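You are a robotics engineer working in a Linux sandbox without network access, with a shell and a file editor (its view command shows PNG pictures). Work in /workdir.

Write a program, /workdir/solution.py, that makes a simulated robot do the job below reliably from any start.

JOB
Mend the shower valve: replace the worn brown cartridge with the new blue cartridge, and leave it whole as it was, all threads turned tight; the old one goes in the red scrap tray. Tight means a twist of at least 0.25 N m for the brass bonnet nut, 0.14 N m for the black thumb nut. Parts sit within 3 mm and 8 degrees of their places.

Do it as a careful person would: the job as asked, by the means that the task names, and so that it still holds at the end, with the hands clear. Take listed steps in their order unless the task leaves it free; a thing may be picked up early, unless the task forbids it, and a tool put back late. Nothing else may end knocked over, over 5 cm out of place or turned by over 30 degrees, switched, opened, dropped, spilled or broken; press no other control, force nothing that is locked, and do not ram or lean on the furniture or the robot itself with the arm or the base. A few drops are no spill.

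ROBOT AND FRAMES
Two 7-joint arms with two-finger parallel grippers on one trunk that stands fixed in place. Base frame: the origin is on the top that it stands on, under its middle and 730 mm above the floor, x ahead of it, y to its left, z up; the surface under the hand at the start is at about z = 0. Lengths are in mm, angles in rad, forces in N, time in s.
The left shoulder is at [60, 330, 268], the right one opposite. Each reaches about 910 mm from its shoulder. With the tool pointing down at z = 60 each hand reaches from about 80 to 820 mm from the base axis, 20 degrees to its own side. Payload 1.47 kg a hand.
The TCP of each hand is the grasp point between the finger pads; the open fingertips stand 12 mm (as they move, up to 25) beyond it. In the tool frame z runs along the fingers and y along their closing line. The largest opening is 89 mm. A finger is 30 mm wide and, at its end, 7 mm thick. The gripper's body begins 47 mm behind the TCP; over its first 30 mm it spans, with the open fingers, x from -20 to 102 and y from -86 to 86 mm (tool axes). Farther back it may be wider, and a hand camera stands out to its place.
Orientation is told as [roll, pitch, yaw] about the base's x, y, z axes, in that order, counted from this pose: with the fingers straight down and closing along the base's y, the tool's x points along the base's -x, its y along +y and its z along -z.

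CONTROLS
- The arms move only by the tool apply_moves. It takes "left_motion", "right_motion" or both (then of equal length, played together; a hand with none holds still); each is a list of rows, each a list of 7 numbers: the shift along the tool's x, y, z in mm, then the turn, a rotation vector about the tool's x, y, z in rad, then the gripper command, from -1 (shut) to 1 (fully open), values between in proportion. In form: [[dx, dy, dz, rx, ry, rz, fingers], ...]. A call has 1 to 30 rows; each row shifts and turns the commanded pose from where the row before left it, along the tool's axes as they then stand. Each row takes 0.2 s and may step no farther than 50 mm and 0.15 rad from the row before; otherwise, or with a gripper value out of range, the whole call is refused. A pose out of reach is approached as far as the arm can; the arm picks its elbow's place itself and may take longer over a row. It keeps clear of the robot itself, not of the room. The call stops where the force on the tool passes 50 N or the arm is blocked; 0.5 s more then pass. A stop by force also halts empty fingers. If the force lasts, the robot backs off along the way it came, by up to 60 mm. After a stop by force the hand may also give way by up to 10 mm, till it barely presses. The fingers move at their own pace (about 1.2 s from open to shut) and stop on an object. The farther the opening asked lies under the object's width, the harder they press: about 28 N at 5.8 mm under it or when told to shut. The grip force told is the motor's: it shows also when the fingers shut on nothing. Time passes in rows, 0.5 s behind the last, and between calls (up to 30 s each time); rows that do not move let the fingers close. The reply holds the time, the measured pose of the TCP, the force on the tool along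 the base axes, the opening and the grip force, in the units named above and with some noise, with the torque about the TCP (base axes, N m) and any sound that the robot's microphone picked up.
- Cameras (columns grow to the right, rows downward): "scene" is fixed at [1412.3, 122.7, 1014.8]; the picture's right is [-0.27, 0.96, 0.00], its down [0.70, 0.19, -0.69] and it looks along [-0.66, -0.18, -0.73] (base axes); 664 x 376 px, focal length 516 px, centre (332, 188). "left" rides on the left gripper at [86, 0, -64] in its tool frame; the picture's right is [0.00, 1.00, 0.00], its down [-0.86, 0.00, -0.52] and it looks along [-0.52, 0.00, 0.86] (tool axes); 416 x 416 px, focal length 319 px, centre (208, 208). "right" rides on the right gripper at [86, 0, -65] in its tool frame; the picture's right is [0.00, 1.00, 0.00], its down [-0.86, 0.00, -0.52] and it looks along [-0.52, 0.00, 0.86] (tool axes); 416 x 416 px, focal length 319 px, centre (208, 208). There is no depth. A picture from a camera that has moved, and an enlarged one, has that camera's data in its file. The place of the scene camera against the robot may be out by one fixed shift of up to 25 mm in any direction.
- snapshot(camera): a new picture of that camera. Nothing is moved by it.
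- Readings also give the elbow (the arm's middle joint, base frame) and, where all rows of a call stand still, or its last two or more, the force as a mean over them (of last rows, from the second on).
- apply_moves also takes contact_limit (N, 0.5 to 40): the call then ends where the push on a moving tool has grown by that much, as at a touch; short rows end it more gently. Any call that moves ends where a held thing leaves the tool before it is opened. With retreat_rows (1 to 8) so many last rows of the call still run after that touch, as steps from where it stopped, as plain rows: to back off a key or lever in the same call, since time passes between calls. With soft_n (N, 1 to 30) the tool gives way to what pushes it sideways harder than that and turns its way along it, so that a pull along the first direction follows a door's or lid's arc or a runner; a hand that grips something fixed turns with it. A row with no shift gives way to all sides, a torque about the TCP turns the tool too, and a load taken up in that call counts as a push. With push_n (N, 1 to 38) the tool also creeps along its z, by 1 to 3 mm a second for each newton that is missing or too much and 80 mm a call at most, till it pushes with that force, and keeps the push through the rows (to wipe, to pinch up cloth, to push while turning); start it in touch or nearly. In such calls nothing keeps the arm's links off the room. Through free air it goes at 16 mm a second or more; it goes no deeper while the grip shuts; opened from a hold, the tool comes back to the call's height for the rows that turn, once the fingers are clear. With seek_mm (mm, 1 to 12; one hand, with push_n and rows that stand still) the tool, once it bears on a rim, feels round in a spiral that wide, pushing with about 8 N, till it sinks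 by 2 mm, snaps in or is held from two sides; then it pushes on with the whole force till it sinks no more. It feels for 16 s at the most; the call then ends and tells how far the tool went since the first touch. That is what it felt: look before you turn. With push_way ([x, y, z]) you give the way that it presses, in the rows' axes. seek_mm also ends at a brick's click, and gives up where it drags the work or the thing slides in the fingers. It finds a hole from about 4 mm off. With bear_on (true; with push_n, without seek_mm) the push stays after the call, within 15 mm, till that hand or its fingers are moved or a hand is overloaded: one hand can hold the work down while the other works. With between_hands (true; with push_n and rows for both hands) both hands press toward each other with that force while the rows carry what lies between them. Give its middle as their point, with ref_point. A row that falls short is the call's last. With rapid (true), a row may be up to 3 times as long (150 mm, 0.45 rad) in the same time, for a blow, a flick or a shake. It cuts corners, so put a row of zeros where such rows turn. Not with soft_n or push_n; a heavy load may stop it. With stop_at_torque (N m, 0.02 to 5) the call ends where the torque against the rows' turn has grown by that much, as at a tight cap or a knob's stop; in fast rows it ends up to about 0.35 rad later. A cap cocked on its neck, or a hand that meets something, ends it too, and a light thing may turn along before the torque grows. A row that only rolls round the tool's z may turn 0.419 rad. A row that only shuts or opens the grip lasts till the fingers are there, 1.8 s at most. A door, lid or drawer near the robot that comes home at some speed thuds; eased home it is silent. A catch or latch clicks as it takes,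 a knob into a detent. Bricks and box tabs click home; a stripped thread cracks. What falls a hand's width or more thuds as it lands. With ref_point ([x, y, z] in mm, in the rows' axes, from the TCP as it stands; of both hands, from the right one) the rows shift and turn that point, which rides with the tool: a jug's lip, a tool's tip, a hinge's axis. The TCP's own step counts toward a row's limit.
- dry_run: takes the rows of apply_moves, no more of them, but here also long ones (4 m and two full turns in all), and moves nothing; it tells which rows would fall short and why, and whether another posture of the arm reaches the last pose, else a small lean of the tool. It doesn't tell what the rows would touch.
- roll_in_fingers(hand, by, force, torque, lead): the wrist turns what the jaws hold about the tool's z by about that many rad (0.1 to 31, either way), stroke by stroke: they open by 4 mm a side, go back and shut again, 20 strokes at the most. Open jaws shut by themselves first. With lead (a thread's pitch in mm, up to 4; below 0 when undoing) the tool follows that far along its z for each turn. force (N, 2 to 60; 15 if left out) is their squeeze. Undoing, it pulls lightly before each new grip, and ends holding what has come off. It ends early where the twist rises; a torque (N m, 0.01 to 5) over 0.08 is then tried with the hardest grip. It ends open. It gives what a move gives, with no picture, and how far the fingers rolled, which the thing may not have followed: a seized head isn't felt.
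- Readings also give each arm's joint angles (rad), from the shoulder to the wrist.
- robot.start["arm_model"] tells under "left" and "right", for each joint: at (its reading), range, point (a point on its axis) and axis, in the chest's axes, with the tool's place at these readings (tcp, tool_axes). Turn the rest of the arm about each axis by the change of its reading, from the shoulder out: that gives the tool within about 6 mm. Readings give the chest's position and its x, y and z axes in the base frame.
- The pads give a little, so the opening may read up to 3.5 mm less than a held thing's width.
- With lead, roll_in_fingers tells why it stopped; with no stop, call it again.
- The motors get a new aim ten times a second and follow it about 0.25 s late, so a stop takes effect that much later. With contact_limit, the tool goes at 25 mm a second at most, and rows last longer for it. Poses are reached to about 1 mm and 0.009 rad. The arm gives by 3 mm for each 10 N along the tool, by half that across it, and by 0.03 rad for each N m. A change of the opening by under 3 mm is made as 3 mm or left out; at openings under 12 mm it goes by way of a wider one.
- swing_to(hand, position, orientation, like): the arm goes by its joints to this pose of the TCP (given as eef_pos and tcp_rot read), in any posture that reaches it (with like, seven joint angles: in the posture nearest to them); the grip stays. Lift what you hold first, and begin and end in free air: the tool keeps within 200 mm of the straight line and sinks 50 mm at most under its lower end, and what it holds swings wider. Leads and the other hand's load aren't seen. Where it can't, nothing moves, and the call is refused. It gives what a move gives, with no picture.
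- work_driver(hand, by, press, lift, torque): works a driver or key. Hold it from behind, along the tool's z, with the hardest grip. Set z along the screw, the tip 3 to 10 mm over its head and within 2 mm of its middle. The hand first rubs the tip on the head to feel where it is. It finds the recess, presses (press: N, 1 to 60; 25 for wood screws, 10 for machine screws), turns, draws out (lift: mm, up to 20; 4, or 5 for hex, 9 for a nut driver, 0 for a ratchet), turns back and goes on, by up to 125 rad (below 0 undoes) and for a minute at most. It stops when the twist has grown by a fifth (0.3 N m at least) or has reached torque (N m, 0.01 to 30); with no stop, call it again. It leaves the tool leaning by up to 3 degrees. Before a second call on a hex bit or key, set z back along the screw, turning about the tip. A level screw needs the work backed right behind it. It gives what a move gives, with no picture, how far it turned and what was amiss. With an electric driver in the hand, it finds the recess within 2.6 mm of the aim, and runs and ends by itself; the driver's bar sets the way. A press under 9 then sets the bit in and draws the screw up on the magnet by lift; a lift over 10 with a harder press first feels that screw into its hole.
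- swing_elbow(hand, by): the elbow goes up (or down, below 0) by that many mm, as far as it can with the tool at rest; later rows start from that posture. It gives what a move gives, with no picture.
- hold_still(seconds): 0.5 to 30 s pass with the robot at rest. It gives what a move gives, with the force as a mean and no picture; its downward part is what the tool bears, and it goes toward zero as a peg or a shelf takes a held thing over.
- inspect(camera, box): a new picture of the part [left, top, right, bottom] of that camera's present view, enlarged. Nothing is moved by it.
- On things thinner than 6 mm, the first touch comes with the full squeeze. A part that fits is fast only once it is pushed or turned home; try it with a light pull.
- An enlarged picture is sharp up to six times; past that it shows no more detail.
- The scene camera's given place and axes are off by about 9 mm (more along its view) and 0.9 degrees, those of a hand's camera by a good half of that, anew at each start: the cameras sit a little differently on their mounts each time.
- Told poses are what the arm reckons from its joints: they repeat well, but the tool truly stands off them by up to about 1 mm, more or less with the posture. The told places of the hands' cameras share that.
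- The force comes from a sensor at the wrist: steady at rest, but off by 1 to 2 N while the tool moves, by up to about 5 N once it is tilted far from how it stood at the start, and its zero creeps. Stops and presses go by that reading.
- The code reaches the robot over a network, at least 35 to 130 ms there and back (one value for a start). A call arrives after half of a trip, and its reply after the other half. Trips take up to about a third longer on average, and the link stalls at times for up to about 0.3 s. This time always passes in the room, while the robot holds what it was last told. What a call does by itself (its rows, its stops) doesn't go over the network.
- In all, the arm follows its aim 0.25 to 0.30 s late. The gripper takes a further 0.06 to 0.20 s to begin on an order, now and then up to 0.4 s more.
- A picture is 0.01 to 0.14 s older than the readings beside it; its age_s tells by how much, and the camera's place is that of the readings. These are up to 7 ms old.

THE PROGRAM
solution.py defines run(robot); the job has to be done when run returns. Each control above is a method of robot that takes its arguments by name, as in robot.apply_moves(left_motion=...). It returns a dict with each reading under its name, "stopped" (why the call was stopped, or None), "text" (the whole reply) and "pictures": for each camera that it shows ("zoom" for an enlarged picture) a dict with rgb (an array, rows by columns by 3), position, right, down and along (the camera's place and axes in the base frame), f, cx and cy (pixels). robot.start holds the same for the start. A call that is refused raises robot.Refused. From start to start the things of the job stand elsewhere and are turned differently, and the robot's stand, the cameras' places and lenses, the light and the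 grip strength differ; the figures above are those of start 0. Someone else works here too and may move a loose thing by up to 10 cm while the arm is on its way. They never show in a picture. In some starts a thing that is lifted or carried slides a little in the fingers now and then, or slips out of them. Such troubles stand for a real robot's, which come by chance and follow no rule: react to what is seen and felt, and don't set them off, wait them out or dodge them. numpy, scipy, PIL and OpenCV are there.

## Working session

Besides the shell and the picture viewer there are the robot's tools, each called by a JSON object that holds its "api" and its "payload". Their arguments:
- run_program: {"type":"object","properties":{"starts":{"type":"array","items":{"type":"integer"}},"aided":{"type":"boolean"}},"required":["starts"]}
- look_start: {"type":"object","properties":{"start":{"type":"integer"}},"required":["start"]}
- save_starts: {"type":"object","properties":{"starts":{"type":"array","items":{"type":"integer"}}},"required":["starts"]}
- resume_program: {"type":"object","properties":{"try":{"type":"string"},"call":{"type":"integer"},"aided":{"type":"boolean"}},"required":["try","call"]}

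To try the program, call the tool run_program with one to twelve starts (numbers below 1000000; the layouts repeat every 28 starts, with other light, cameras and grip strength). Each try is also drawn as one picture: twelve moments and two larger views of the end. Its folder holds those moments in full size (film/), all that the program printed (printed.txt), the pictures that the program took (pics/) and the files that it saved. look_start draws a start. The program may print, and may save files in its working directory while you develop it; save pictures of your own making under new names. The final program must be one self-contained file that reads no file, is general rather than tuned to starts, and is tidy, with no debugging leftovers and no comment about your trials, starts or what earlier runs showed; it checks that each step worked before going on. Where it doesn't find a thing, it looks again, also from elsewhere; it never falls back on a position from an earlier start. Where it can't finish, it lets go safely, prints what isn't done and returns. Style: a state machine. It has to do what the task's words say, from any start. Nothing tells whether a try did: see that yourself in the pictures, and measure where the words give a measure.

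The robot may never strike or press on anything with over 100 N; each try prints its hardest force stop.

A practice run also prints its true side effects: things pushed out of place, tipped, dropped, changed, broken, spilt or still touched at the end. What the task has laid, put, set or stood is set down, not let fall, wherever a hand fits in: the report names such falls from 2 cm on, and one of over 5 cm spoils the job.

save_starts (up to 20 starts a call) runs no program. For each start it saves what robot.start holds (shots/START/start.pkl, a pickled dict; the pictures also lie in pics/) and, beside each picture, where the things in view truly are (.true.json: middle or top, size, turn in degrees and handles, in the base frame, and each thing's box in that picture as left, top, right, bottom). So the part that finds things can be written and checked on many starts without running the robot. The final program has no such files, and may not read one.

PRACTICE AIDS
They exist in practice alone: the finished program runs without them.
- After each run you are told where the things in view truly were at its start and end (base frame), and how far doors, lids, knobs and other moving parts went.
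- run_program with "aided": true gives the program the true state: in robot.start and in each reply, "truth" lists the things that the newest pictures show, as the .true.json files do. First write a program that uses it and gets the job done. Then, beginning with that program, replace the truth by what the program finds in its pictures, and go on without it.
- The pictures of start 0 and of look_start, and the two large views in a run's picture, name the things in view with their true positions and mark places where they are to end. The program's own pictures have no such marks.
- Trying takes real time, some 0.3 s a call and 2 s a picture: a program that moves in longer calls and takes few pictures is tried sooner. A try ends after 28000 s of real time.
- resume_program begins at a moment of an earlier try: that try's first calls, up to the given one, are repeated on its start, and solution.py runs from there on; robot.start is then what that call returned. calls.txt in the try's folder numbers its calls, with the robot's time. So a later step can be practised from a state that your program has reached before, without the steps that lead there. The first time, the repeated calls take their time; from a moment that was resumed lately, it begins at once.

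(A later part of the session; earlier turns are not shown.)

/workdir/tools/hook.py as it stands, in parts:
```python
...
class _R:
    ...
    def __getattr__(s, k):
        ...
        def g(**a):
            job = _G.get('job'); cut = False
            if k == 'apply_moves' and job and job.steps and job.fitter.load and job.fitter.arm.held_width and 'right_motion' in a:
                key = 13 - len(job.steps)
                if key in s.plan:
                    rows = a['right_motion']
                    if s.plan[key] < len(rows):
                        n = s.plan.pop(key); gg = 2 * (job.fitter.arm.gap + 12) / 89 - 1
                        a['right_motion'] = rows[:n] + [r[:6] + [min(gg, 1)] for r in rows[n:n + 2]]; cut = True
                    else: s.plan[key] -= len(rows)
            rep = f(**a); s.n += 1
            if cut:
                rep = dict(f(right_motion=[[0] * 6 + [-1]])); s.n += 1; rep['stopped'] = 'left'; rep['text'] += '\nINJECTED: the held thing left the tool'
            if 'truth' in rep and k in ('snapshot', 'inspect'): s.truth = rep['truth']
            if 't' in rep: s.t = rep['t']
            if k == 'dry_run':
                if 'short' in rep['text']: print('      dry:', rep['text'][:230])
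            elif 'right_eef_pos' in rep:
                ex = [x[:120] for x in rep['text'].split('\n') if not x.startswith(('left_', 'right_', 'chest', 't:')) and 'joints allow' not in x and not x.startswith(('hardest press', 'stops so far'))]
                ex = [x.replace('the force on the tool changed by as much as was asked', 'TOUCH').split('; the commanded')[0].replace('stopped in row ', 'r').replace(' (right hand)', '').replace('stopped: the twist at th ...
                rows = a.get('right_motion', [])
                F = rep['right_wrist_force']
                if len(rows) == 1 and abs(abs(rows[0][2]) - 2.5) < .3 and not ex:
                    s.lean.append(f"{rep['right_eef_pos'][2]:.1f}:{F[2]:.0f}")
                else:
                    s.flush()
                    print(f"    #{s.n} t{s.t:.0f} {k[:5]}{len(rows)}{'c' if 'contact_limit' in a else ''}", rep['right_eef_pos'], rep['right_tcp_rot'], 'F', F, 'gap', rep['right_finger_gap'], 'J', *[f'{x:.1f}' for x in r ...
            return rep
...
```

{"api": "run_program", "payload": {"starts": [97,98,99,100,102,103,104,105,106,107,108,109]}}

```text
start 97: the program ran to its end; ended at 1555 s after 561 calls; force stops 0; side effects: none; picture: runs/039_start97/film.png
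truly, at the start (base frame, mm): new blue cartridge middle [561.0, 228.0, 41.0], turned -30.0 degrees; white shower knob middle [523.0, -35.0, 155.0], turned 45.0 degrees; nickel cover plate middle [523.0, -35.0, 127.0], turned 45.0 degrees; black thumb nut middle [566.0, 7.0, 128.0], turned 45.0 degrees; red scrap tray top [813.0, 99.0, 16.0], turned 45.0 degrees; leaflet middle [345.0, 149.0, 133.0], turned 45.0 degrees; shower valve middle [523.0, -35.0, 74.0], turned 45.0 degrees; shower valve board middle [559.0, -71.0, 12.0], turned 45.0 degrees
truly, at the end (base frame, mm): new blue cartridge middle [523.0, -35.0, 107.0], turned -12.0 degrees; white shower knob middle [524.0, -35.0, 155.0], turned 45.0 degrees; nickel cover plate middle [523.0, -35.0, 127.0], turned 45.0 degrees; black thumb nut middle [566.0, 7.0, 128.0], turned -46.0 degrees; worn brown cartridge middle [822.0, 99.0, 30.0], turned 158.0 degrees; red scrap tray top [813.0, 99.0, 16.0], turned 45.0 degrees; red scrap tray middle [813.0, 99.0, 27.0], turned 45.0 degrees; shower valve middle [523.0, -35.0, 74.0], turned 45.0 degrees; shower valve board middle [559.0, -71.0, 12.0], turned 45.0 degrees

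start 98: the program ran to its end; ended at 1488 s after 530 calls; force stops 0; side effects: none; picture: runs/039_start98/film.png
truly, at the start (base frame, mm): new blue cartridge middle [523.0, 33.0, 60.0], turned 147.0 degrees; white shower knob middle [523.0, -106.0, 155.0], turned 45.0 degrees; nickel cover plate middle [523.0, -106.0, 127.0], turned 45.0 degrees; black thumb nut middle [481.0, -148.0, 128.0], turned 45.0 degrees; black thumb nut middle [566.0, -64.0, 128.0], turned 45.0 degrees; red scrap tray top [813.0, 28.0, 16.0], turned 45.0 degrees; leaflet middle [340.0, 77.0, 133.0], turned 45.0 degrees; shower valve middle [523.0, -106.0, 74.0], turned 45.0 degrees; shower valve board middle [559.0, -141.0, 12.0], turned 45.0 degrees
truly, at the end (base frame, mm): new blue cartridge middle [524.0, -106.0, 107.0], turned 117.0 degrees; white shower knob middle [524.0, -106.0, 155.0], turned 45.0 degrees; nickel cover plate middle [524.0, -106.0, 127.0], turned 45.0 degrees; black thumb nut middle [482.0, -148.0, 128.0], turned -50.0 degrees; black thumb nut middle [566.0, -64.0, 128.0], turned 14.0 degrees; worn brown cartridge middle [825.0, 31.0, 30.0], turned 158.0 degrees; red scrap tray top [813.0, 28.0, 16.0], turned 45.0 degrees; red scrap tray middle [813.0, 28.0, 27.0], turned 45.0 degrees; shower valve middle [524.0, -106.0, 74.0], turned 45.0 degrees; shower valve board middle [559.0, -141.0, 12.0], turned 45.0 degrees

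start 99: the program ran to its end; ended at 1500 s after 538 calls; force stops 0; side effects: none; picture: runs/039_start99/film.png
truly, at the start (base frame, mm): new blue cartridge middle [561.0, 97.0, 60.0], turned -95.0 degrees; white shower knob middle [523.0, -106.0, 155.0], turned 45.0 degrees; nickel cover plate middle [523.0, -106.0, 127.0], turned 45.0 degrees; black thumb nut middle [481.0, -148.0, 128.0], turned 45.0 degrees; black thumb nut middle [566.0, -64.0, 128.0], turned 45.0 degrees; red scrap tray top [813.0, 28.0, 16.0], turned 45.0 degrees; leaflet middle [340.0, 77.0, 133.0], turned 45.0 degrees; shower valve middle [523.0, -106.0, 74.0], turned 45.0 degrees; shower valve board middle [559.0, -141.0, 12.0], turned 45.0 degrees
truly, at the end (base frame, mm): new blue cartridge middle [523.0, -106.0, 107.0], turned -95.0 degrees; white shower knob middle [523.0, -106.0, 155.0], turned 45.0 degrees; nickel cover plate middle [523.0, -106.0, 127.0], turned 45.0 degrees; black thumb nut middle [481.0, -148.0, 128.0], turned -2.0 degrees; black thumb nut middle [565.0, -63.0, 128.0], turned -47.0 degrees; worn brown cartridge middle [813.0, 33.0, 30.0], turned 157.0 degrees; red scrap tray top [813.0, 28.0, 16.0], turned 45.0 degrees; red scrap tray middle [813.0, 28.0, 27.0], turned 45.0 degrees; shower valve middle [523.0, -106.0, 74.0], turned 45.0 degrees; shower valve board middle [559.0, -141.0, 12.0], turned 45.0 degrees

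start 100: the program ran to its end; ended at 1456 s after 537 calls; force stops 0; side effects: none; picture: runs/039_start100/film.png
truly, at the start (base frame, mm): new blue cartridge middle [500.0, 101.0, 60.0], turned 81.0 degrees; white shower knob middle [488.0, -71.0, 155.0], turned 45.0 degrees; nickel cover plate middle [488.0, -71.0, 127.0], turned 45.0 degrees; black thumb nut middle [445.0, -113.0, 128.0], turned 45.0 degrees; black thumb nut middle [530.0, -28.0, 128.0], turned 45.0 degrees; red scrap tray top [778.0, 64.0, 16.0], turned 45.0 degrees; leaflet middle [307.0, 122.0, 133.0], turned 46.0 degrees; shower valve middle [488.0, -71.0, 74.0], turned 45.0 degrees; shower valve board middle [523.0, -106.0, 12.0], turned 45.0 degrees
truly, at the end (base frame, mm): new blue cartridge middle [488.0, -71.0, 107.0], turned 82.0 degrees; white shower knob middle [488.0, -71.0, 155.0], turned 45.0 degrees; nickel cover plate middle [488.0, -71.0, 127.0], turned 45.0 degrees; black thumb nut middle [446.0, -113.0, 128.0], turned -38.0 degrees; black thumb nut middle [531.0, -28.0, 128.0], turned -23.0 degrees; worn brown cartridge middle [784.0, 63.0, 30.0], turned 159.0 degrees; red scrap tray top [778.0, 64.0, 16.0], turned 45.0 degrees; red scrap tray middle [778.0, 64.0, 27.0], turned 45.0 degrees; shower valve middle [488.0, -71.0, 74.0], turned 45.0 degrees; shower valve board middle [523.0, -106.0, 12.0], turned 45.0 degrees

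start 102: the program ran to its end; ended at 1478 s after 546 calls; force stops 0; side effects: none; picture: runs/039_start102/film.png
truly, at the start (base frame, mm): new blue cartridge middle [615.0, 116.0, 60.0], turned 51.0 degrees; white shower knob middle [523.0, -106.0, 155.0], turned 45.0 degrees; brass bonnet nut middle [523.0, -106.0, 101.0], turned 45.0 degrees; nickel cover plate middle [523.0, -106.0, 127.0], turned 45.0 degrees; black thumb nut middle [481.0, -148.0, 128.0], turned 45.0 degrees; black thumb nut middle [566.0, -64.0, 128.0], turned 45.0 degrees; red scrap tray top [813.0, 28.0, 16.0], turned 45.0 degrees; leaflet middle [348.0, 71.0, 133.0], turned 44.0 degrees; shower valve middle [523.0, -106.0, 74.0], turned 45.0 degrees; shower valve board middle [559.0, -141.0, 12.0], turned 45.0 degrees
truly, at the end (base frame, mm): new blue cartridge middle [524.0, -106.0, 107.0], turned 51.0 degrees; white shower knob middle [524.0, -106.0, 155.0], turned 45.0 degrees; brass bonnet nut middle [524.0, -106.0, 101.0], turned -64.0 degrees; nickel cover plate middle [524.0, -106.0, 127.0], turned 45.0 degrees; black thumb nut middle [482.0, -148.0, 128.0], turned -46.0 degrees; black thumb nut middle [567.0, -63.0, 128.0], turned -47.0 degrees; worn brown cartridge middle [806.0, 23.0, 30.0], turned 157.0 degrees; red scrap tray top [813.0, 28.0, 16.0], turned 45.0 degrees; red scrap tray middle [813.0, 28.0, 27.0], turned 45.0 degrees; shower valve middle [524.0, -106.0, 74.0], turned 45.0 degrees; shower valve board middle [559.0, -141.0, 12.0], turned 45.0 degrees

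start 103: the program ran to its end; ended at 1503 s after 528 calls; force stops 0; side effects: none; picture: runs/039_start103/film.png
truly, at the start (base frame, mm): new blue cartridge middle [369.0, 164.0, 60.0], turned 53.0 degrees; white shower knob middle [382.0, 35.0, 155.0], turned 45.0 degrees; nickel cover plate middle [382.0, 35.0, 127.0], turned 45.0 degrees; black thumb nut middle [339.0, -7.0, 128.0], turned 45.0 degrees; black thumb nut middle [424.0, 78.0, 128.0], turned 45.0 degrees; red scrap tray top [561.0, 151.0, 16.0], turned -31.0 degrees; leaflet middle [194.0, 221.0, 133.0], turned 46.0 degrees; shower valve middle [382.0, 35.0, 74.0], turned 45.0 degrees; red scrap tray middle [561.0, 151.0, 27.0], turned -31.0 degrees; shower valve board middle [417.0, 0.0, 12.0], turned 45.0 degrees
truly, at the end (base frame, mm): new blue cartridge middle [382.0, 36.0, 107.0], turned 24.0 degrees; white shower knob middle [382.0, 36.0, 155.0], turned 45.0 degrees; nickel cover plate middle [382.0, 35.0, 127.0], turned 45.0 degrees; black thumb nut middle [340.0, -7.0, 128.0], turned -49.0 degrees; black thumb nut middle [425.0, 78.0, 128.0], turned -48.0 degrees; worn brown cartridge middle [548.0, 146.0, 30.0], turned -144.0 degrees; red scrap tray top [561.0, 151.0, 16.0], turned -32.0 degrees; red scrap tray middle [561.0, 151.0, 27.0], turned -32.0 degrees; shower valve middle [382.0, 35.0, 74.0], turned 45.0 degrees; shower valve board middle [417.0, 0.0, 12.0], turned 45.0 degrees

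start 104: the program ran to its end; ended at 1515 s after 553 calls; force stops 0; side effects: none; picture: runs/039_start104/film.png
truly, at the start (base frame, mm): new blue cartridge middle [660.0, 82.0, 60.0], turned -136.0 degrees; white shower knob middle [594.0, -106.0, 155.0], turned 45.0 degrees; nickel cover plate middle [594.0, -106.0, 127.0], turned 45.0 degrees; black thumb nut middle [552.0, -148.0, 128.0], turned 45.0 degrees; black thumb nut middle [636.0, -64.0, 128.0], turned 45.0 degrees; red scrap tray top [884.0, 28.0, 16.0], turned 45.0 degrees; leaflet middle [378.0, 105.0, 133.0], turned 43.0 degrees; shower valve middle [594.0, -106.0, 74.0], turned 45.0 degrees
truly, at the end (base frame, mm): new blue cartridge middle [595.0, -106.0, 107.0], turned -136.0 degrees; white shower knob middle [595.0, -106.0, 155.0], turned 44.0 degrees; nickel cover plate middle [594.0, -106.0, 127.0], turned 45.0 degrees; black thumb nut middle [637.0, -64.0, 128.0], turned -46.0 degrees; worn brown cartridge middle [863.0, 42.0, 30.0], turned 121.0 degrees; red scrap tray top [883.0, 27.0, 16.0], turned 46.0 degrees; shower valve middle [594.0, -106.0, 74.0], turned 45.0 degrees; red scrap tray middle [883.0, 27.0, 27.0], turned 46.0 degrees; shower valve board middle [629.0, -141.0, 12.0], turned 45.0 degrees; light bulb middle [-14.0, 622.0, 202.0], turned 135.0 degrees

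start 105: the program ran to its end; ended at 1464 s after 527 calls; force stops 0; side effects: none; picture: runs/039_start105/film.png
truly, at the start (base frame, mm): new blue cartridge middle [455.0, 49.0, 60.0], turned -126.0 degrees; white shower knob middle [488.0, -71.0, 155.0], turned 45.0 degrees; nickel cover plate middle [488.0, -71.0, 127.0], turned 45.0 degrees; black thumb nut middle [445.0, -113.0, 128.0], turned 45.0 degrees; black thumb nut middle [530.0, -28.0, 128.0], turned 45.0 degrees; red scrap tray top [778.0, 64.0, 16.0], turned 45.0 degrees; leaflet middle [305.0, 112.0, 133.0], turned 45.0 degrees; shower valve middle [488.0, -71.0, 74.0], turned 45.0 degrees; shower valve board middle [523.0, -106.0, 12.0], turned 45.0 degrees
truly, at the end (base frame, mm): new blue cartridge middle [489.0, -71.0, 107.0], turned -96.0 degrees; white shower knob middle [489.0, -70.0, 155.0], turned 45.0 degrees; nickel cover plate middle [489.0, -71.0, 127.0], turned 45.0 degrees; black thumb nut middle [446.0, -113.0, 128.0], turned -47.0 degrees; black thumb nut middle [531.0, -28.0, 128.0], turned -48.0 degrees; worn brown cartridge middle [800.0, 54.0, 30.0], turned 159.0 degrees; red scrap tray top [778.0, 64.0, 16.0], turned 45.0 degrees; red scrap tray middle [778.0, 64.0, 27.0], turned 45.0 degrees; shower valve middle [489.0, -71.0, 74.0], turned 45.0 degrees; shower valve board middle [523.0, -106.0, 12.0], turned 45.0 degrees

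start 106: the program ran to its end; ended at 1553 s after 567 calls; force stops 0; side effects: none; picture: runs/039_start106/film.png
truly, at the start (base frame, mm): new blue cartridge middle [449.0, -23.0, 60.0], turned -35.0 degrees; white shower knob middle [523.0, -106.0, 155.0], turned 45.0 degrees; nickel cover plate middle [523.0, -106.0, 127.0], turned 45.0 degrees; black thumb nut middle [481.0, -148.0, 128.0], turned 45.0 degrees; black thumb nut middle [566.0, -64.0, 128.0], turned 45.0 degrees; red scrap tray top [813.0, 28.0, 16.0], turned 45.0 degrees; leaflet middle [347.0, 75.0, 133.0], turned 46.0 degrees; shower valve middle [523.0, -106.0, 74.0], turned 45.0 degrees; shower valve board middle [559.0, -141.0, 12.0], turned 45.0 degrees
truly, at the end (base frame, mm): new blue cartridge middle [524.0, -106.0, 107.0], turned -35.0 degrees; white shower knob middle [524.0, -105.0, 155.0], turned 44.0 degrees; nickel cover plate middle [524.0, -106.0, 127.0], turned 45.0 degrees; black thumb nut middle [481.0, -148.0, 128.0], turned -2.0 degrees; black thumb nut middle [566.0, -63.0, 128.0], turned -47.0 degrees; worn brown cartridge middle [829.0, 31.0, 30.0], turned 158.0 degrees; red scrap tray top [813.0, 28.0, 16.0], turned 45.0 degrees; red scrap tray middle [813.0, 28.0, 27.0], turned 45.0 degrees; shower valve middle [524.0, -106.0, 74.0], turned 45.0 degrees; shower valve board middle [559.0, -141.0, 12.0], turned 45.0 degrees
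park, brass bonnet nut: it slipped out of the fingers

start 107: the program ran to its end; ended at 1595 s after 573 calls; force stops 0; side effects: none; picture: runs/039_start107/film.png
truly, at the start (base frame, mm): new blue cartridge middle [473.0, -19.0, 60.0], turned -70.0 degrees; white shower knob middle [523.0, -106.0, 155.0], turned 45.0 degrees; nickel cover plate middle [523.0, -106.0, 127.0], turned 45.0 degrees; black thumb nut middle [481.0, -148.0, 128.0], turned 45.0 degrees; black thumb nut middle [566.0, -64.0, 128.0], turned 45.0 degrees; red scrap tray top [694.0, 158.0, 16.0], turned 79.0 degrees; leaflet middle [340.0, 77.0, 133.0], turned 45.0 degrees; shower valve middle [523.0, -106.0, 74.0], turned 45.0 degrees; shower valve board middle [559.0, -141.0, 12.0], turned 45.0 degrees
truly, at the end (base frame, mm): new blue cartridge middle [524.0, -106.0, 107.0], turned -39.0 degrees; white shower knob middle [524.0, -106.0, 155.0], turned 45.0 degrees; nickel cover plate middle [524.0, -106.0, 127.0], turned 46.0 degrees; black thumb nut middle [481.0, -148.0, 128.0], turned -113.0 degrees; black thumb nut middle [566.0, -63.0, 128.0], turned -165.0 degrees; worn brown cartridge middle [701.0, 170.0, 30.0], turned -177.0 degrees; red scrap tray top [694.0, 158.0, 16.0], turned 79.0 degrees; red scrap tray middle [694.0, 158.0, 27.0], turned 79.0 degrees; shower valve middle [524.0, -106.0, 74.0], turned 45.0 degrees; shower valve board middle [559.0, -141.0, 12.0], turned 45.0 degrees; leaflet middle [340.0, 77.0, 133.0], turned 45.0 degrees
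pick_up, brass bonnet nut: the fingers touched something on the way in
fit_on, cover plate: it slipped out of the fingers

start 108: the program ran to its end; ended at 2069 s after 809 calls; force stops 0; side effects: none; picture: runs/039_start108/film.png
truly, at the start (base frame, mm): new blue cartridge middle [517.0, -28.0, 60.0], turned 89.0 degrees; white shower knob middle [594.0, -106.0, 155.0], turned 45.0 degrees; nickel cover plate middle [594.0, -106.0, 127.0], turned 45.0 degrees; black thumb nut middle [552.0, -148.0, 128.0], turned 45.0 degrees; black thumb nut middle [636.0, -64.0, 128.0], turned 45.0 degrees; red scrap tray top [884.0, 28.0, 16.0], turned 45.0 degrees; leaflet middle [405.0, 83.0, 133.0], turned 49.0 degrees; shower valve middle [594.0, -106.0, 74.0], turned 45.0 degrees; shower valve board middle [629.0, -141.0, 12.0], turned 45.0 degrees
truly, at the end (base frame, mm): new blue cartridge middle [595.0, -106.0, 107.0], turned 89.0 degrees; white shower knob middle [595.0, -106.0, 155.0], turned 44.0 degrees; nickel cover plate middle [595.0, -106.0, 127.0], turned 45.0 degrees; black thumb nut middle [552.0, -148.0, 128.0], turned -2.0 degrees; black thumb nut middle [637.0, -63.0, 128.0], turned -47.0 degrees; worn brown cartridge middle [845.0, 83.0, 26.0], turned -44.0 degrees; red scrap tray top [884.0, 28.0, 16.0], turned 45.0 degrees; red scrap tray middle [884.0, 28.0, 27.0], turned 45.0 degrees; shower valve middle [595.0, -106.0, 74.0], turned 45.0 degrees; shower valve board middle [629.0, -141.0, 12.0], turned 45.0 degrees; leaflet middle [405.0, 83.0, 133.0], turned 49.0 degrees
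scrap, worn cartridge: it is not to be made out in the fingers
back_off, worn cartridge: it slipped out of the fingers
turn_upright, worn cartridge: the hand cannot get at it
turn_upright, worn cartridge: the hand cannot get at it
turn_upright, worn cartridge: the hand cannot get at it
turn_upright, worn cartridge: the hand cannot get at it
turn_upright, worn cartridge: the hand cannot get at it
turn_upright, worn cartridge: the hand cannot get at it
turn_upright, worn cartridge: the hand cannot get at it
turn_upright, worn cartridge: the hand cannot get at it
fit_on, cover plate: it slipped out of the fingers
solution.py:993: RuntimeWarning: Mean of empty slice.
  scores.append(0.7 * edges.mean(1) + 0.3 * np.mean(colours, axis=0))
  ret = um.true_divide(
turn_upright, worn cartridge: the hand cannot get at it
turn_upright, worn cartridge: the hand cannot get at it
turn_upright, worn cartridge: the hand cannot get at it
turn_upright, worn cartridge: the hand cannot get at it
turn_upright, worn cartridge: the hand cannot get at it
turn_upright, worn cartridge: the hand cannot get at it
turn_upright, worn cartridge: the hand cannot get at it
turn_upright, worn cartridge: the hand cannot get at it
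turn_upright, worn cartridge: the hand cannot get at it
turn_upright, worn cartridge: the hand cannot get at it
Not done: scrap, worn cartridge

start 109: the program ran to its end; ended at 1486 s after 544 calls; force stops 0; side effects: none; picture: runs/039_start109/film.png
truly, at the start (base frame, mm): new blue cartridge middle [585.0, 105.0, 60.0], turned 99.0 degrees; white shower knob middle [523.0, -106.0, 155.0], turned 45.0 degrees; nickel cover plate middle [523.0, -106.0, 127.0], turned 45.0 degrees; black thumb nut middle [481.0, -148.0, 128.0], turned 45.0 degrees; black thumb nut middle [566.0, -64.0, 128.0], turned 45.0 degrees; red scrap tray top [813.0, 28.0, 16.0], turned 45.0 degrees; leaflet middle [335.0, 82.0, 133.0], turned 39.0 degrees; shower valve middle [523.0, -106.0, 74.0], turned 45.0 degrees; shower valve board middle [559.0, -141.0, 12.0], turned 45.0 degrees
truly, at the end (base frame, mm): new blue cartridge middle [524.0, -106.0, 107.0], turned 99.0 degrees; white shower knob middle [524.0, -106.0, 155.0], turned 31.0 degrees; nickel cover plate middle [524.0, -106.0, 127.0], turned 45.0 degrees; black thumb nut middle [481.0, -148.0, 128.0], turned -2.0 degrees; black thumb nut middle [566.0, -63.0, 128.0], turned -47.0 degrees; worn brown cartridge middle [814.0, 33.0, 30.0], turned 165.0 degrees; red scrap tray top [813.0, 28.0, 16.0], turned 45.0 degrees; red scrap tray middle [813.0, 28.0, 27.0], turned 45.0 degrees; shower valve middle [524.0, -106.0, 74.0], turned 45.0 degrees; shower valve board middle [559.0, -141.0, 12.0], turned 45.0 degrees
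park, knob: it touched something before it was down
pick_up, cover plate: the fingers shut to 0 mm, not on it
```

```bash
cd /workdir; ls runs/039_start108/pics/*.png | sed 's/.*\///' | tr '\n' ' ' | cut -c1-620; echo; awk '$2>670 && $2<790' runs/039_start108/calls.txt | sed 's/apply_moves/m/' | tr '\n' ';'; echo; awk '$2>660 && $2<712' runs/036_start101/calls.txt | sed 's/apply_moves/m/' | tr '\n' ';'
```

```text
000_left.png 000_right.png 000_scene.png 009_right.png 012_right.png 016_right.png 018_right.png 022_right.png 024_right.png 027_right.png 029_right.png 032_zoom.png 035_zoom.png 038_zoom.png 041_zoom.png 066_zoom.png 129_zoom.png 187_zoom.png 208_zoom.png 245_zoom.png 273_zoom.png 274_zoom.png 280_zoom.png 283_right.png 287_right.png 290_right.png 292_right.png 294_zoom.png 297_zoom.png 300_zoom.png 302_zoom.png 304_zoom.png 306_zoom.png 309_zoom.png 311_zoom.png 313_zoom.png 317_right.png 319_right.png 323_right.png 325_right.png 327_zoom.png 330_zoom.png 332_zoom.png 334_zoom.png 336_zoom.png 338_zoom.png 341_

192 670.2 s m;193 671.1 s m;194 671.9 s m;195 672.8 s m;196 673.6 s m;197 675.1 s m;198 681.9 s m;199 683.2 s m;200 685.6 s m;201 686.9 s m;202 688.1 s m;203 691.0 s m;204 691.1 s inspect;205 691.6 s dry_run;206 693.0 s m;207 694.5 s m;208 695.3 s m;209 698.4 s m;210 699.8 s m;211 700.9 s m;212 701.8 s m;213 702.6 s m;214 703.4 s m;215 704.3 s m;216 705.9 s m;217 706.7 s m;218 707.6 s m;219 708.4 s m;220 709.3 s m;221 710.1 s m;222 711.0 s m;223 711.8 s m;224 712.6 s m;225 713.5 s m;226 714.4 s m;227 716.0 s m;228 716.9 s m;229 717.7 s m;230 720.4 s m;231 721.2 s m;232 721.4 s inspect;233 722.3 s inspect;234 726.8 s m;235 728.0 s m;236 730.7 s m;237 732.1 s m;238 732.3 s inspect;239 739.9 s m;240 741.3 s m;241 741.5 s snapshot;242 745.5 s m;243 747.8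 s swing_to;244 750.4 s m;245 750.6 s snapshot;246 754.4 s m;247 755.2 s m;248 755.4 s snapshot;249 758.4 s m;250 758.5 s snapshot;251 765.7 s m;252 765.8 s inspect;253 769.3 s m;254 769.4 s inspect;255 772.9 s m;256 773.7 s m;257 773.9 s inspect;258 779.5 s m;259 779.7 s inspect;260 783.3 s m;261 783.4 s inspect;262 786.9 s m;263 787.0 s inspect;
190 663.9 s m;191 665.2 s m;192 667.6 s m;193 668.8 s m;194 670.0 s m;195 673.3 s m;196 674.2 s m;197 674.3 s inspect;198 674.8 s dry_run;199 676.4 s m;200 678.0 s m;201 678.8 s m;202 681.8 s m;203 683.3 s m;204 684.3 s m;205 685.1 s m;206 686.0 s m;207 686.8 s m;208 687.6 s m;209 688.4 s m;210 689.3 s m;211 690.1 s m;212 690.9 s m;213 691.7 s m;214 693.4 s m;215 694.3 s m;216 695.2 s m;217 696.0 s m;218 696.8 s m;219 697.6 s m;220 698.7 s m;221 701.8 s m;222 703.0 s m;223 705.8 s m;224 707.3 s m;225 707.4 s inspect;
```

View /workdir/runs/039_start108/film.png

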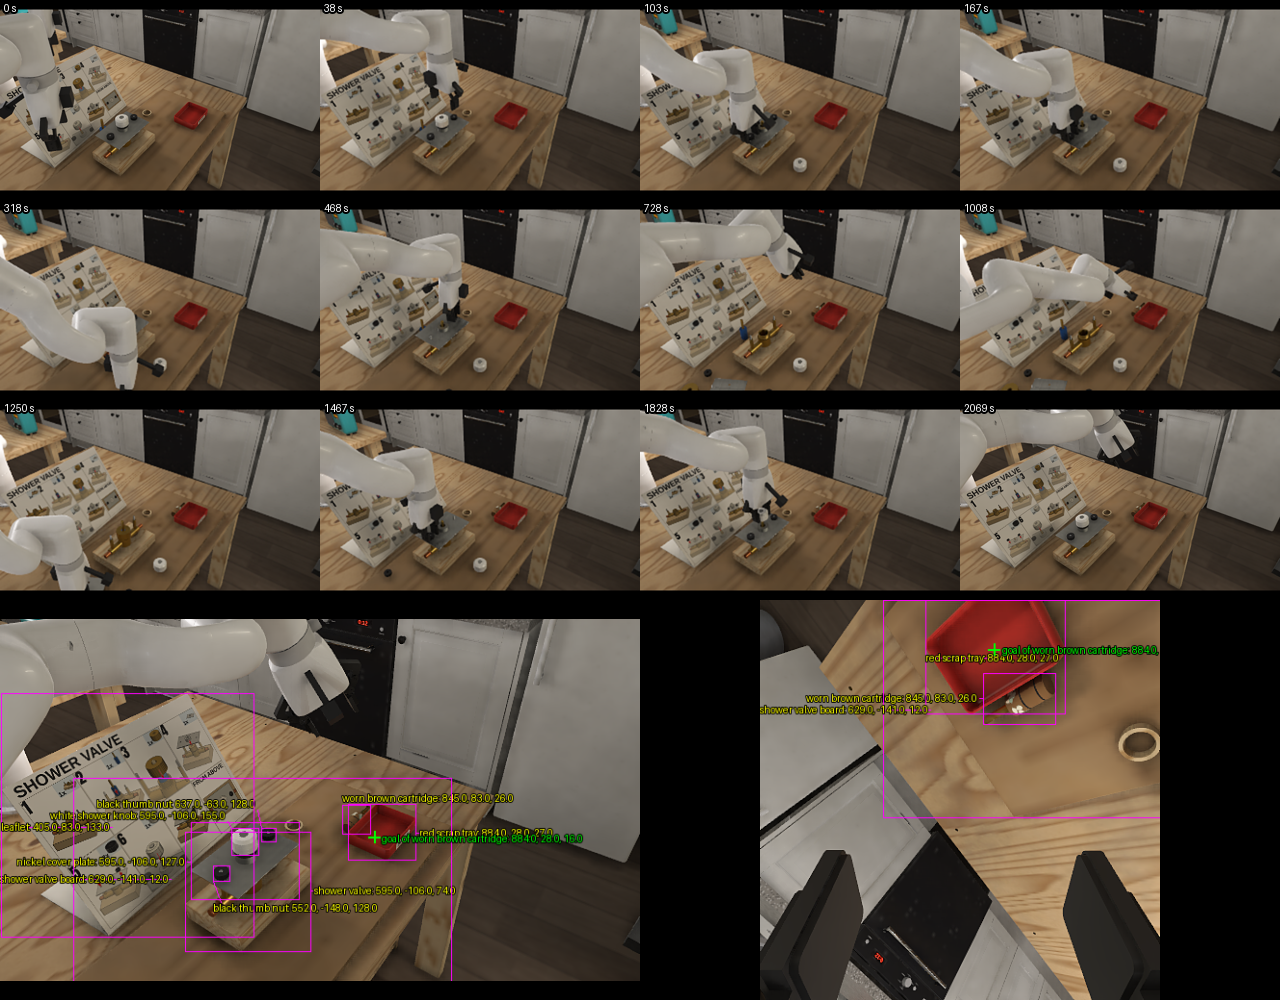

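```bash
cd /workdir && md5sum solution.py && ls runs | tail -20 && ls runs/039_start108/pics | sed -n '1,400p' | tr '\n' ' ' | head -c 4000; echo; cat runs/039_start108/printed.txt
```

```text
70d0637eb87a31eb471fecc09f074efb  solution.py
037_start85
037_start86
037_start87
037_start88
037_start89
037_start91
037_start95
037_start96
039_start100
039_start102
039_start103
039_start104
039_start105
039_start106
039_start107
039_start108
039_start109
039_start97
039_start98
039_start99
000_left.json 000_left.png 000_right.json 000_right.png 000_scene.json 000_scene.png 009_right.json 009_right.png 012_right.json 012_right.png 016_right.json 016_right.png 018_right.json 018_right.png 022_right.json 022_right.png 024_right.json 024_right.png 027_right.json 027_right.png 029_right.json 029_right.png 032_zoom.json 032_zoom.png 035_zoom.json 035_zoom.png 038_zoom.json 038_zoom.png 041_zoom.json 041_zoom.png 066_zoom.json 066_zoom.png 129_zoom.json 129_zoom.png 187_zoom.json 187_zoom.png 208_zoom.json 208_zoom.png 245_zoom.json 245_zoom.png 273_zoom.json 273_zoom.png 274_zoom.json 274_zoom.png 280_zoom.json 280_zoom.png 283_right.json 283_right.png 287_right.json 287_right.png 290_right.json 290_right.png 292_right.json 292_right.png 294_zoom.json 294_zoom.png 297_zoom.json 297_zoom.png 300_zoom.json 300_zoom.png 302_zoom.json 302_zoom.png 304_zoom.json 304_zoom.png 306_zoom.json 306_zoom.png 309_zoom.json 309_zoom.png 311_zoom.json 311_zoom.png 313_zoom.json 313_zoom.png 317_right.json 317_right.png 319_right.json 319_right.png 323_right.json 323_right.png 325_right.json 325_right.png 327_zoom.json 327_zoom.png 330_zoom.json 330_zoom.png 332_zoom.json 332_zoom.png 334_zoom.json 334_zoom.png 336_zoom.json 336_zoom.png 338_zoom.json 338_zoom.png 341_zoom.json 341_zoom.png 343_zoom.json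 343_zoom.png 345_zoom.json 345_zoom.png 347_right.json 347_right.png 349_right.json 349_right.png 351_right.json 351_right.png 353_right.json 353_right.png 356_zoom.json 356_zoom.png 359_zoom.json 359_zoom.png 361_zoom.json 361_zoom.png 367_zoom.json 367_zoom.png 370_zoom.json 370_zoom.png 372_zoom.json 372_zoom.png 376_zoom.json 376_zoom.png 378_zoom.json 378_zoom.png 380_zoom.json 380_zoom.png 385_zoom.json 385_zoom.png 388_zoom.json 388_zoom.png 391_zoom.json 391_zoom.png 396_zoom.json 396_zoom.png 399_zoom.json 399_zoom.png 401_zoom.json 401_zoom.png 406_zoom.json 406_zoom.png 409_zoom.json 409_zoom.png 411_zoom.json 411_zoom.png 416_zoom.json 416_zoom.png 420_zoom.json 420_zoom.png 422_zoom.json 422_zoom.png 427_zoom.json 427_zoom.png 430_zoom.json 430_zoom.png 433_zoom.json 433_zoom.png 435_zoom.json 435_zoom.png 444_zoom.json 444_zoom.png 446_zoom.json 446_zoom.png 447_zoom.json 447_zoom.png 488_zoom.json 488_zoom.png 490_zoom.json 490_zoom.png 498_zoom.json 498_zoom.png 500_zoom.json 500_zoom.png 501_zoom.json 501_zoom.png 530_zoom.json 530_zoom.png 532_zoom.json 532_zoom.png 544_right.json 544_right.png 546_right.json 546_right.png 548_right.json 548_right.png 550_right.json 550_right.png 552_right.json 552_right.png 554_right.json 554_right.png 556_right.json 556_right.png 566_right.json 566_right.png 568_zoom.json 568_zoom.png 595_zoom.json 595_zoom.png 598_zoom.json 598_zoom.png 606_zoom.json 606_zoom.png 608_zoom.json 608_zoom.png 609_zoom.json 609_zoom.png 654_zoom.json 654_zoom.png 657_zoom.json 657_zoom.png 665_zoom.json 665_zoom.png 667_zoom.json 667_zoom.png 668_zoom.json 668_zoom.png 714_zoom.json 714_zoom.png 717_zoom.json 717_zoom.png 727_zoom.json 727_zoom.png 729_zoom.json 729_zoom.png 730_zoom.json 730_zoom.png 770_zoom.json 770_zoom.png 772_zoom.json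 772_zoom.png 775_zoom.json 775_zoom.png 778_zoom.json 778_zoom.png 783_zoom.json 783_zoom.png 786_zoom.json 786_zoom.png 788_zoom.json 788_zoom.png 793_zoom.json 793_zoom.png 796_zoom.json 796_zoom.png 798_zoom.json 798_zoom.png 804_zoom.json 804_zoom.png 806_zoom.json 806_zoom.png 808_zoom.json 808_zoom.png 813_zoom.json 813_zoom.png 816_zoom.json 816_zoom.png 818_zoom.json 818_zoom.png 823_zoom.json 823_zoom.png 826_zoom.json 826_zoom.png 828_zoom.json 828_zoom.png 833_zoom.json 833_zoom.png 836_zoom.json 836_zoom.png 838_zoom.json 838_zoom.png 843_zoom.json 843_zoom.png 845_zoom.json 845_zoom.png 848_zoom.json 848_zoom.png 854_zoom.json 854_zoom.png 857_zoom.json 857_zoom.png 859_zoom.json 859_zoom.png 863_zoom.json 863_zoom.png 866_zoom.json 866_zoom.png 869_zoom.json 869_zoom.png 
scrap, worn cartridge: it is not to be made out in the fingers
back_off, worn cartridge: it slipped out of the fingers
turn_upright, worn cartridge: the hand cannot get at it
turn_upright, worn cartridge: the hand cannot get at it
turn_upright, worn cartridge: the hand cannot get at it
turn_upright, worn cartridge: the hand cannot get at it
turn_upright, worn cartridge: the hand cannot get at it
turn_upright, worn cartridge: the hand cannot get at it
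turn_upright, worn cartridge: the hand cannot get at it
turn_upright, worn cartridge: the hand cannot get at it
fit_on, cover plate: it slipped out of the fingers
solution.py:993: RuntimeWarning: Mean of empty slice.
  scores.append(0.7 * edges.mean(1) + 0.3 * np.mean(colours, axis=0))
numpy/_core/_methods.py:136: RuntimeWarning: invalid value encountered in divide
  ret = um.true_divide(
turn_upright, worn cartridge: the hand cannot get at it
turn_upright, worn cartridge: the hand cannot get at it
turn_upright, worn cartridge: the hand cannot get at it
turn_upright, worn cartridge: the hand cannot get at it
turn_upright, worn cartridge: the hand cannot get at it
turn_upright, worn cartridge: the hand cannot get at it
turn_upright, worn cartridge: the hand cannot get at it
turn_upright, worn cartridge: the hand cannot get at it
turn_upright, worn cartridge: the hand cannot get at it
turn_upright, worn cartridge: the hand cannot get at it
Not done: scrap, worn cartridge
```

```bash
cd /workdir && wc -l src/*.py && cat src/80_job.py
```

```text
   16 src/00_head.py
  109 src/10_geom.py
  158 src/20_shape.py
   88 src/25_things.py
  291 src/30_view.py
  159 src/40_arm.py
  109 src/50_bench.py
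  137 src/55_guess.py
  299 src/60_look.py
  439 src/70_hand.py
  218 src/80_job.py
 2023 total
# ---------------------------------------------------------------- the job

class Job:
    """The state machine. Each state is a method that does its work and gives the next state."""

    MOST_SETBACKS, MOST_TURNS = 9, 12   # for any one step

    def __init__(self, robot):
        self.robot = robot
        self.bench = bench = Bench()
        self.fitter = Fitter(robot, bench)
        off = [(part, self.park) for part in (bench.knob, *bench.nuts, bench.plate, bench.bonnet)]
        on = [(part, self.fit_on) for part in (bench.new, bench.bonnet, bench.plate, *bench.nuts, bench.knob)]
        scrapped = [(bench.old, self.scrap)]
        self.steps = off + scrapped + on + scrapped     # the last is a look that it still lies in the tray
        self.setbacks = self.turns = 0
        self.lost_at = None             # the last known pose of a part that has gone astray

    @property
    def part(self):
        return self.steps[0][0]

    def run(self):
        state = self.clear_left_arm
        while state is not None:
            try:
                state = state()
            except (Setback, self.robot.Refused, ValueError, cv2.error) as setback:
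                state = self.note(setback, state)

    def note(self, setback, state):
        print(f"{state.__name__}, {self.part.name if self.steps else 'valve'}: {setback}")
        fitter = self.fitter
        if isinstance(setback, Dropped):
            part, grip = fitter.load
            part.pose, part.seated, fitter.load = None, False, None
            self.lost_at = fitter.arm.pose * grip
        if state == self.give_up:
            return self.finish
        if state == self.finish:
            return None
        self.setbacks += 1
        return self.give_up if self.setbacks > self.MOST_SETBACKS else self.back_off

    # ---- states

    def clear_left_arm(self):
        arm = Arm(self.robot, "left")
        raised = arm.pose.raised_to(420)
        aside = Pose(flat(arm.shoulder) + (240, 190, 420), raised.R)
        arm.play(line(arm.aim, raised, 25) + [raised] + line(raised, aside))
        self.fitter.arm.fly(line(self.fitter.arm.aim, self.fitter.drawn_in(self.fitter.arm.aim.raised_to(380))))
        self.fitter.straighten()
        return self.choose

    def choose(self):
        if self.bench.bare is None:
            return self.survey
        if not self.steps:
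            return self.finish
        if self.fitter.load:
            return self.steps[0][1]
        return self.take_off if self.part.seated else self.pick_up

    def survey(self):
        self.fitter.survey(self.setbacks)
        self.setbacks = 0
        return self.choose

    def take_off(self):
        fitter, part = self.fitter, self.part
        fitter.locate_valve()
        hold = fitter.first_hold(part, fitter.holds_along(part))
        if hold is None:
            raise Setback("the hand cannot get at it")
        fitter.grasp(part, hold)
        if part.thread:
            fitter.unscrew(part)
        fitter.lift()
        return self.choose

    def pick_up(self):
        fitter, part = self.fitter, self.part
        if part is self.bench.old and part.pose is None and fitter.tray_is_filled():
            return self.next_step
        fitter.locate(part, self.lost_at)
        hold = fitter.first_hold(part, fitter.holds_along(part))
        if hold is None:
            return self.turn_upright
        fitter.grasp(part, hold)
        fitter.lift()
        return self.choose

    def turn_upright(self):
        """Stands a fallen or ill-placed part on the board, by way of its side if need be."""
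        fitter, part = self.fitter, self.part
        self.turns += 1
        if self.turns > self.MOST_TURNS:
            raise Setback("it does not stay upright")
        plan = fitter.plan_turn(part)
        if plan is None:
            raise Setback("the hand cannot get at it")
        hold, place = plan
        fitter.grasp(part, hold)
        fitter.lift()
        fitter.set_down(place)
        return self.pick_up

    def put_aside(self):
        fitter = self.fitter
        if self.setbacks:
            fitter.measure_grip()
        (part, grip), width = fitter.load, round(fitter.arm.gap)
        place = fitter.place_for(part, grip, width)
        if place is None:
            raise Setback("there is no room to set it down")
        fitter.set_down(place)
        part.pose = place * grip
        return self.choose

    def park(self):
        self.put_aside()
        return self.next_step

    def scrap(self):
        fitter = self.fitter
        fitter.locate_tray()
        fitter.check_grip()
        fitter.touch_down(fitter.place_in_tray(), 35)
        if not fitter.tray_is_under_hand():
            raise Setback("the tray is no longer there")
        fitter.let_go()
        return self.check_tray

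    def check_tray(self):
        self.part.pose, self.lost_at = None, self.bench.tray.pose
        if not self.fitter.tray_is_filled():
            raise Setback("it is not in the tray")
        return self.next_step

    def fit_on(self):
        fitter, part = self.fitter, self.part
        fitter.go_to_see(self.bench.valve.pose((0, 0, 115)), 225, size=70)
        fitter.check_grip()
        fitter.locate_valve()
        seat = fitter.aim_at_guide(part)
        fitter.slip_over(seat)
        part.seated = True
        if part.thread:
            fitter.screw_on(seat)
        elif part is self.bench.knob:
            fitter.press(seat.p[2] + 2, 24)
            fitter.let_go()
            fitter.press_on_top(part)
        else:
            fitter.press(seat.p[2] - 8, fitter.PUSH)
            fitter.let_go()
        return self.check_seat

    def check_seat(self):
        fitter, bench, part = self.fitter, self.bench, self.part
        bench.put_valve(bench.valve.pose)
        view, seat = fitter.locate_valve(), bench.seat_of(part)
        shape = STEM if part is bench.new else part.shape
        pose, agreed = best_fit(shape, [seat.shifted(rise * Z) for rise in (0, 4, 8, 14)], [view], RISE, 3, 0.6)
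        if agreed < 0.45 and part is not bench.new:
            pose = fitter.examine(part, part.place, 15)
        square = pose is not None and norm(flat(pose.p - seat.p)) < 3 and pose.tilt < 4 * DEGREE
        if square and abs(pose.p[2] - seat.p[2]) < 2.6:
            return self.next_step
        part.pose, part.seated, self.lost_at = pose, square and part.round, seat
        raise Setback("it does not sit in its place")

    def next_step(self):
        self.steps.pop(0)
        self.setbacks = self.turns = 0
        self.fitter.failed.clear()
        return self.choose

    def back_off(self):
        fitter, arm = self.fitter, self.fitter.arm
        arm.relax()
        if fitter.load:
            fitter.lift()
            return self.put_aside if self.setbacks % 2 == 0 else self.choose
        arm.set_fingers(min(arm.gap + 8, WIDE_OPEN))
        arm.feel(arm.aim.shifted(-40 * arm.aim.axis), 6)
        plate = self.bench.plate
        hard_to_get = self.setbacks > 1 and not self.part.seated and self.steps[0][1] == self.park
        return self.postpone if hard_to_get and plate.seated else self.choose

    def postpone(self):
        """Leaves a fallen part till the plate is off, when there is more to see and more room."""
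        self.steps.insert(self.steps.index((self.bench.plate, self.park)) + 1, self.steps[0])
        return self.next_step

    def give_up(self):
        if self.fitter.load:
            self.fitter.lift()
            self.put_aside()
        if self.part is self.bench.old and not self.part.seated and not self.bench.new.seated:
            self.steps.insert(-1, self.steps[0])        # the valve can be put together all the same
            return self.next_step
        return self.finish

    def finish(self):
        for part, state in self.steps[:-1] or self.steps:
            print(f"Not done: {state.__name__.replace('_', ' ')}, {part.name}")
        fitter, arm = self.fitter, self.fitter.arm
        if fitter.load:
            arm.feel(Pose(flat(arm.aim.p), arm.aim.R), 3)
            fitter.let_go()
        arm.play(line(arm.aim, fitter.drawn_in(arm.aim.raised_to(330)), 25))
        return None


def run(robot):
    Job(robot).run()
```

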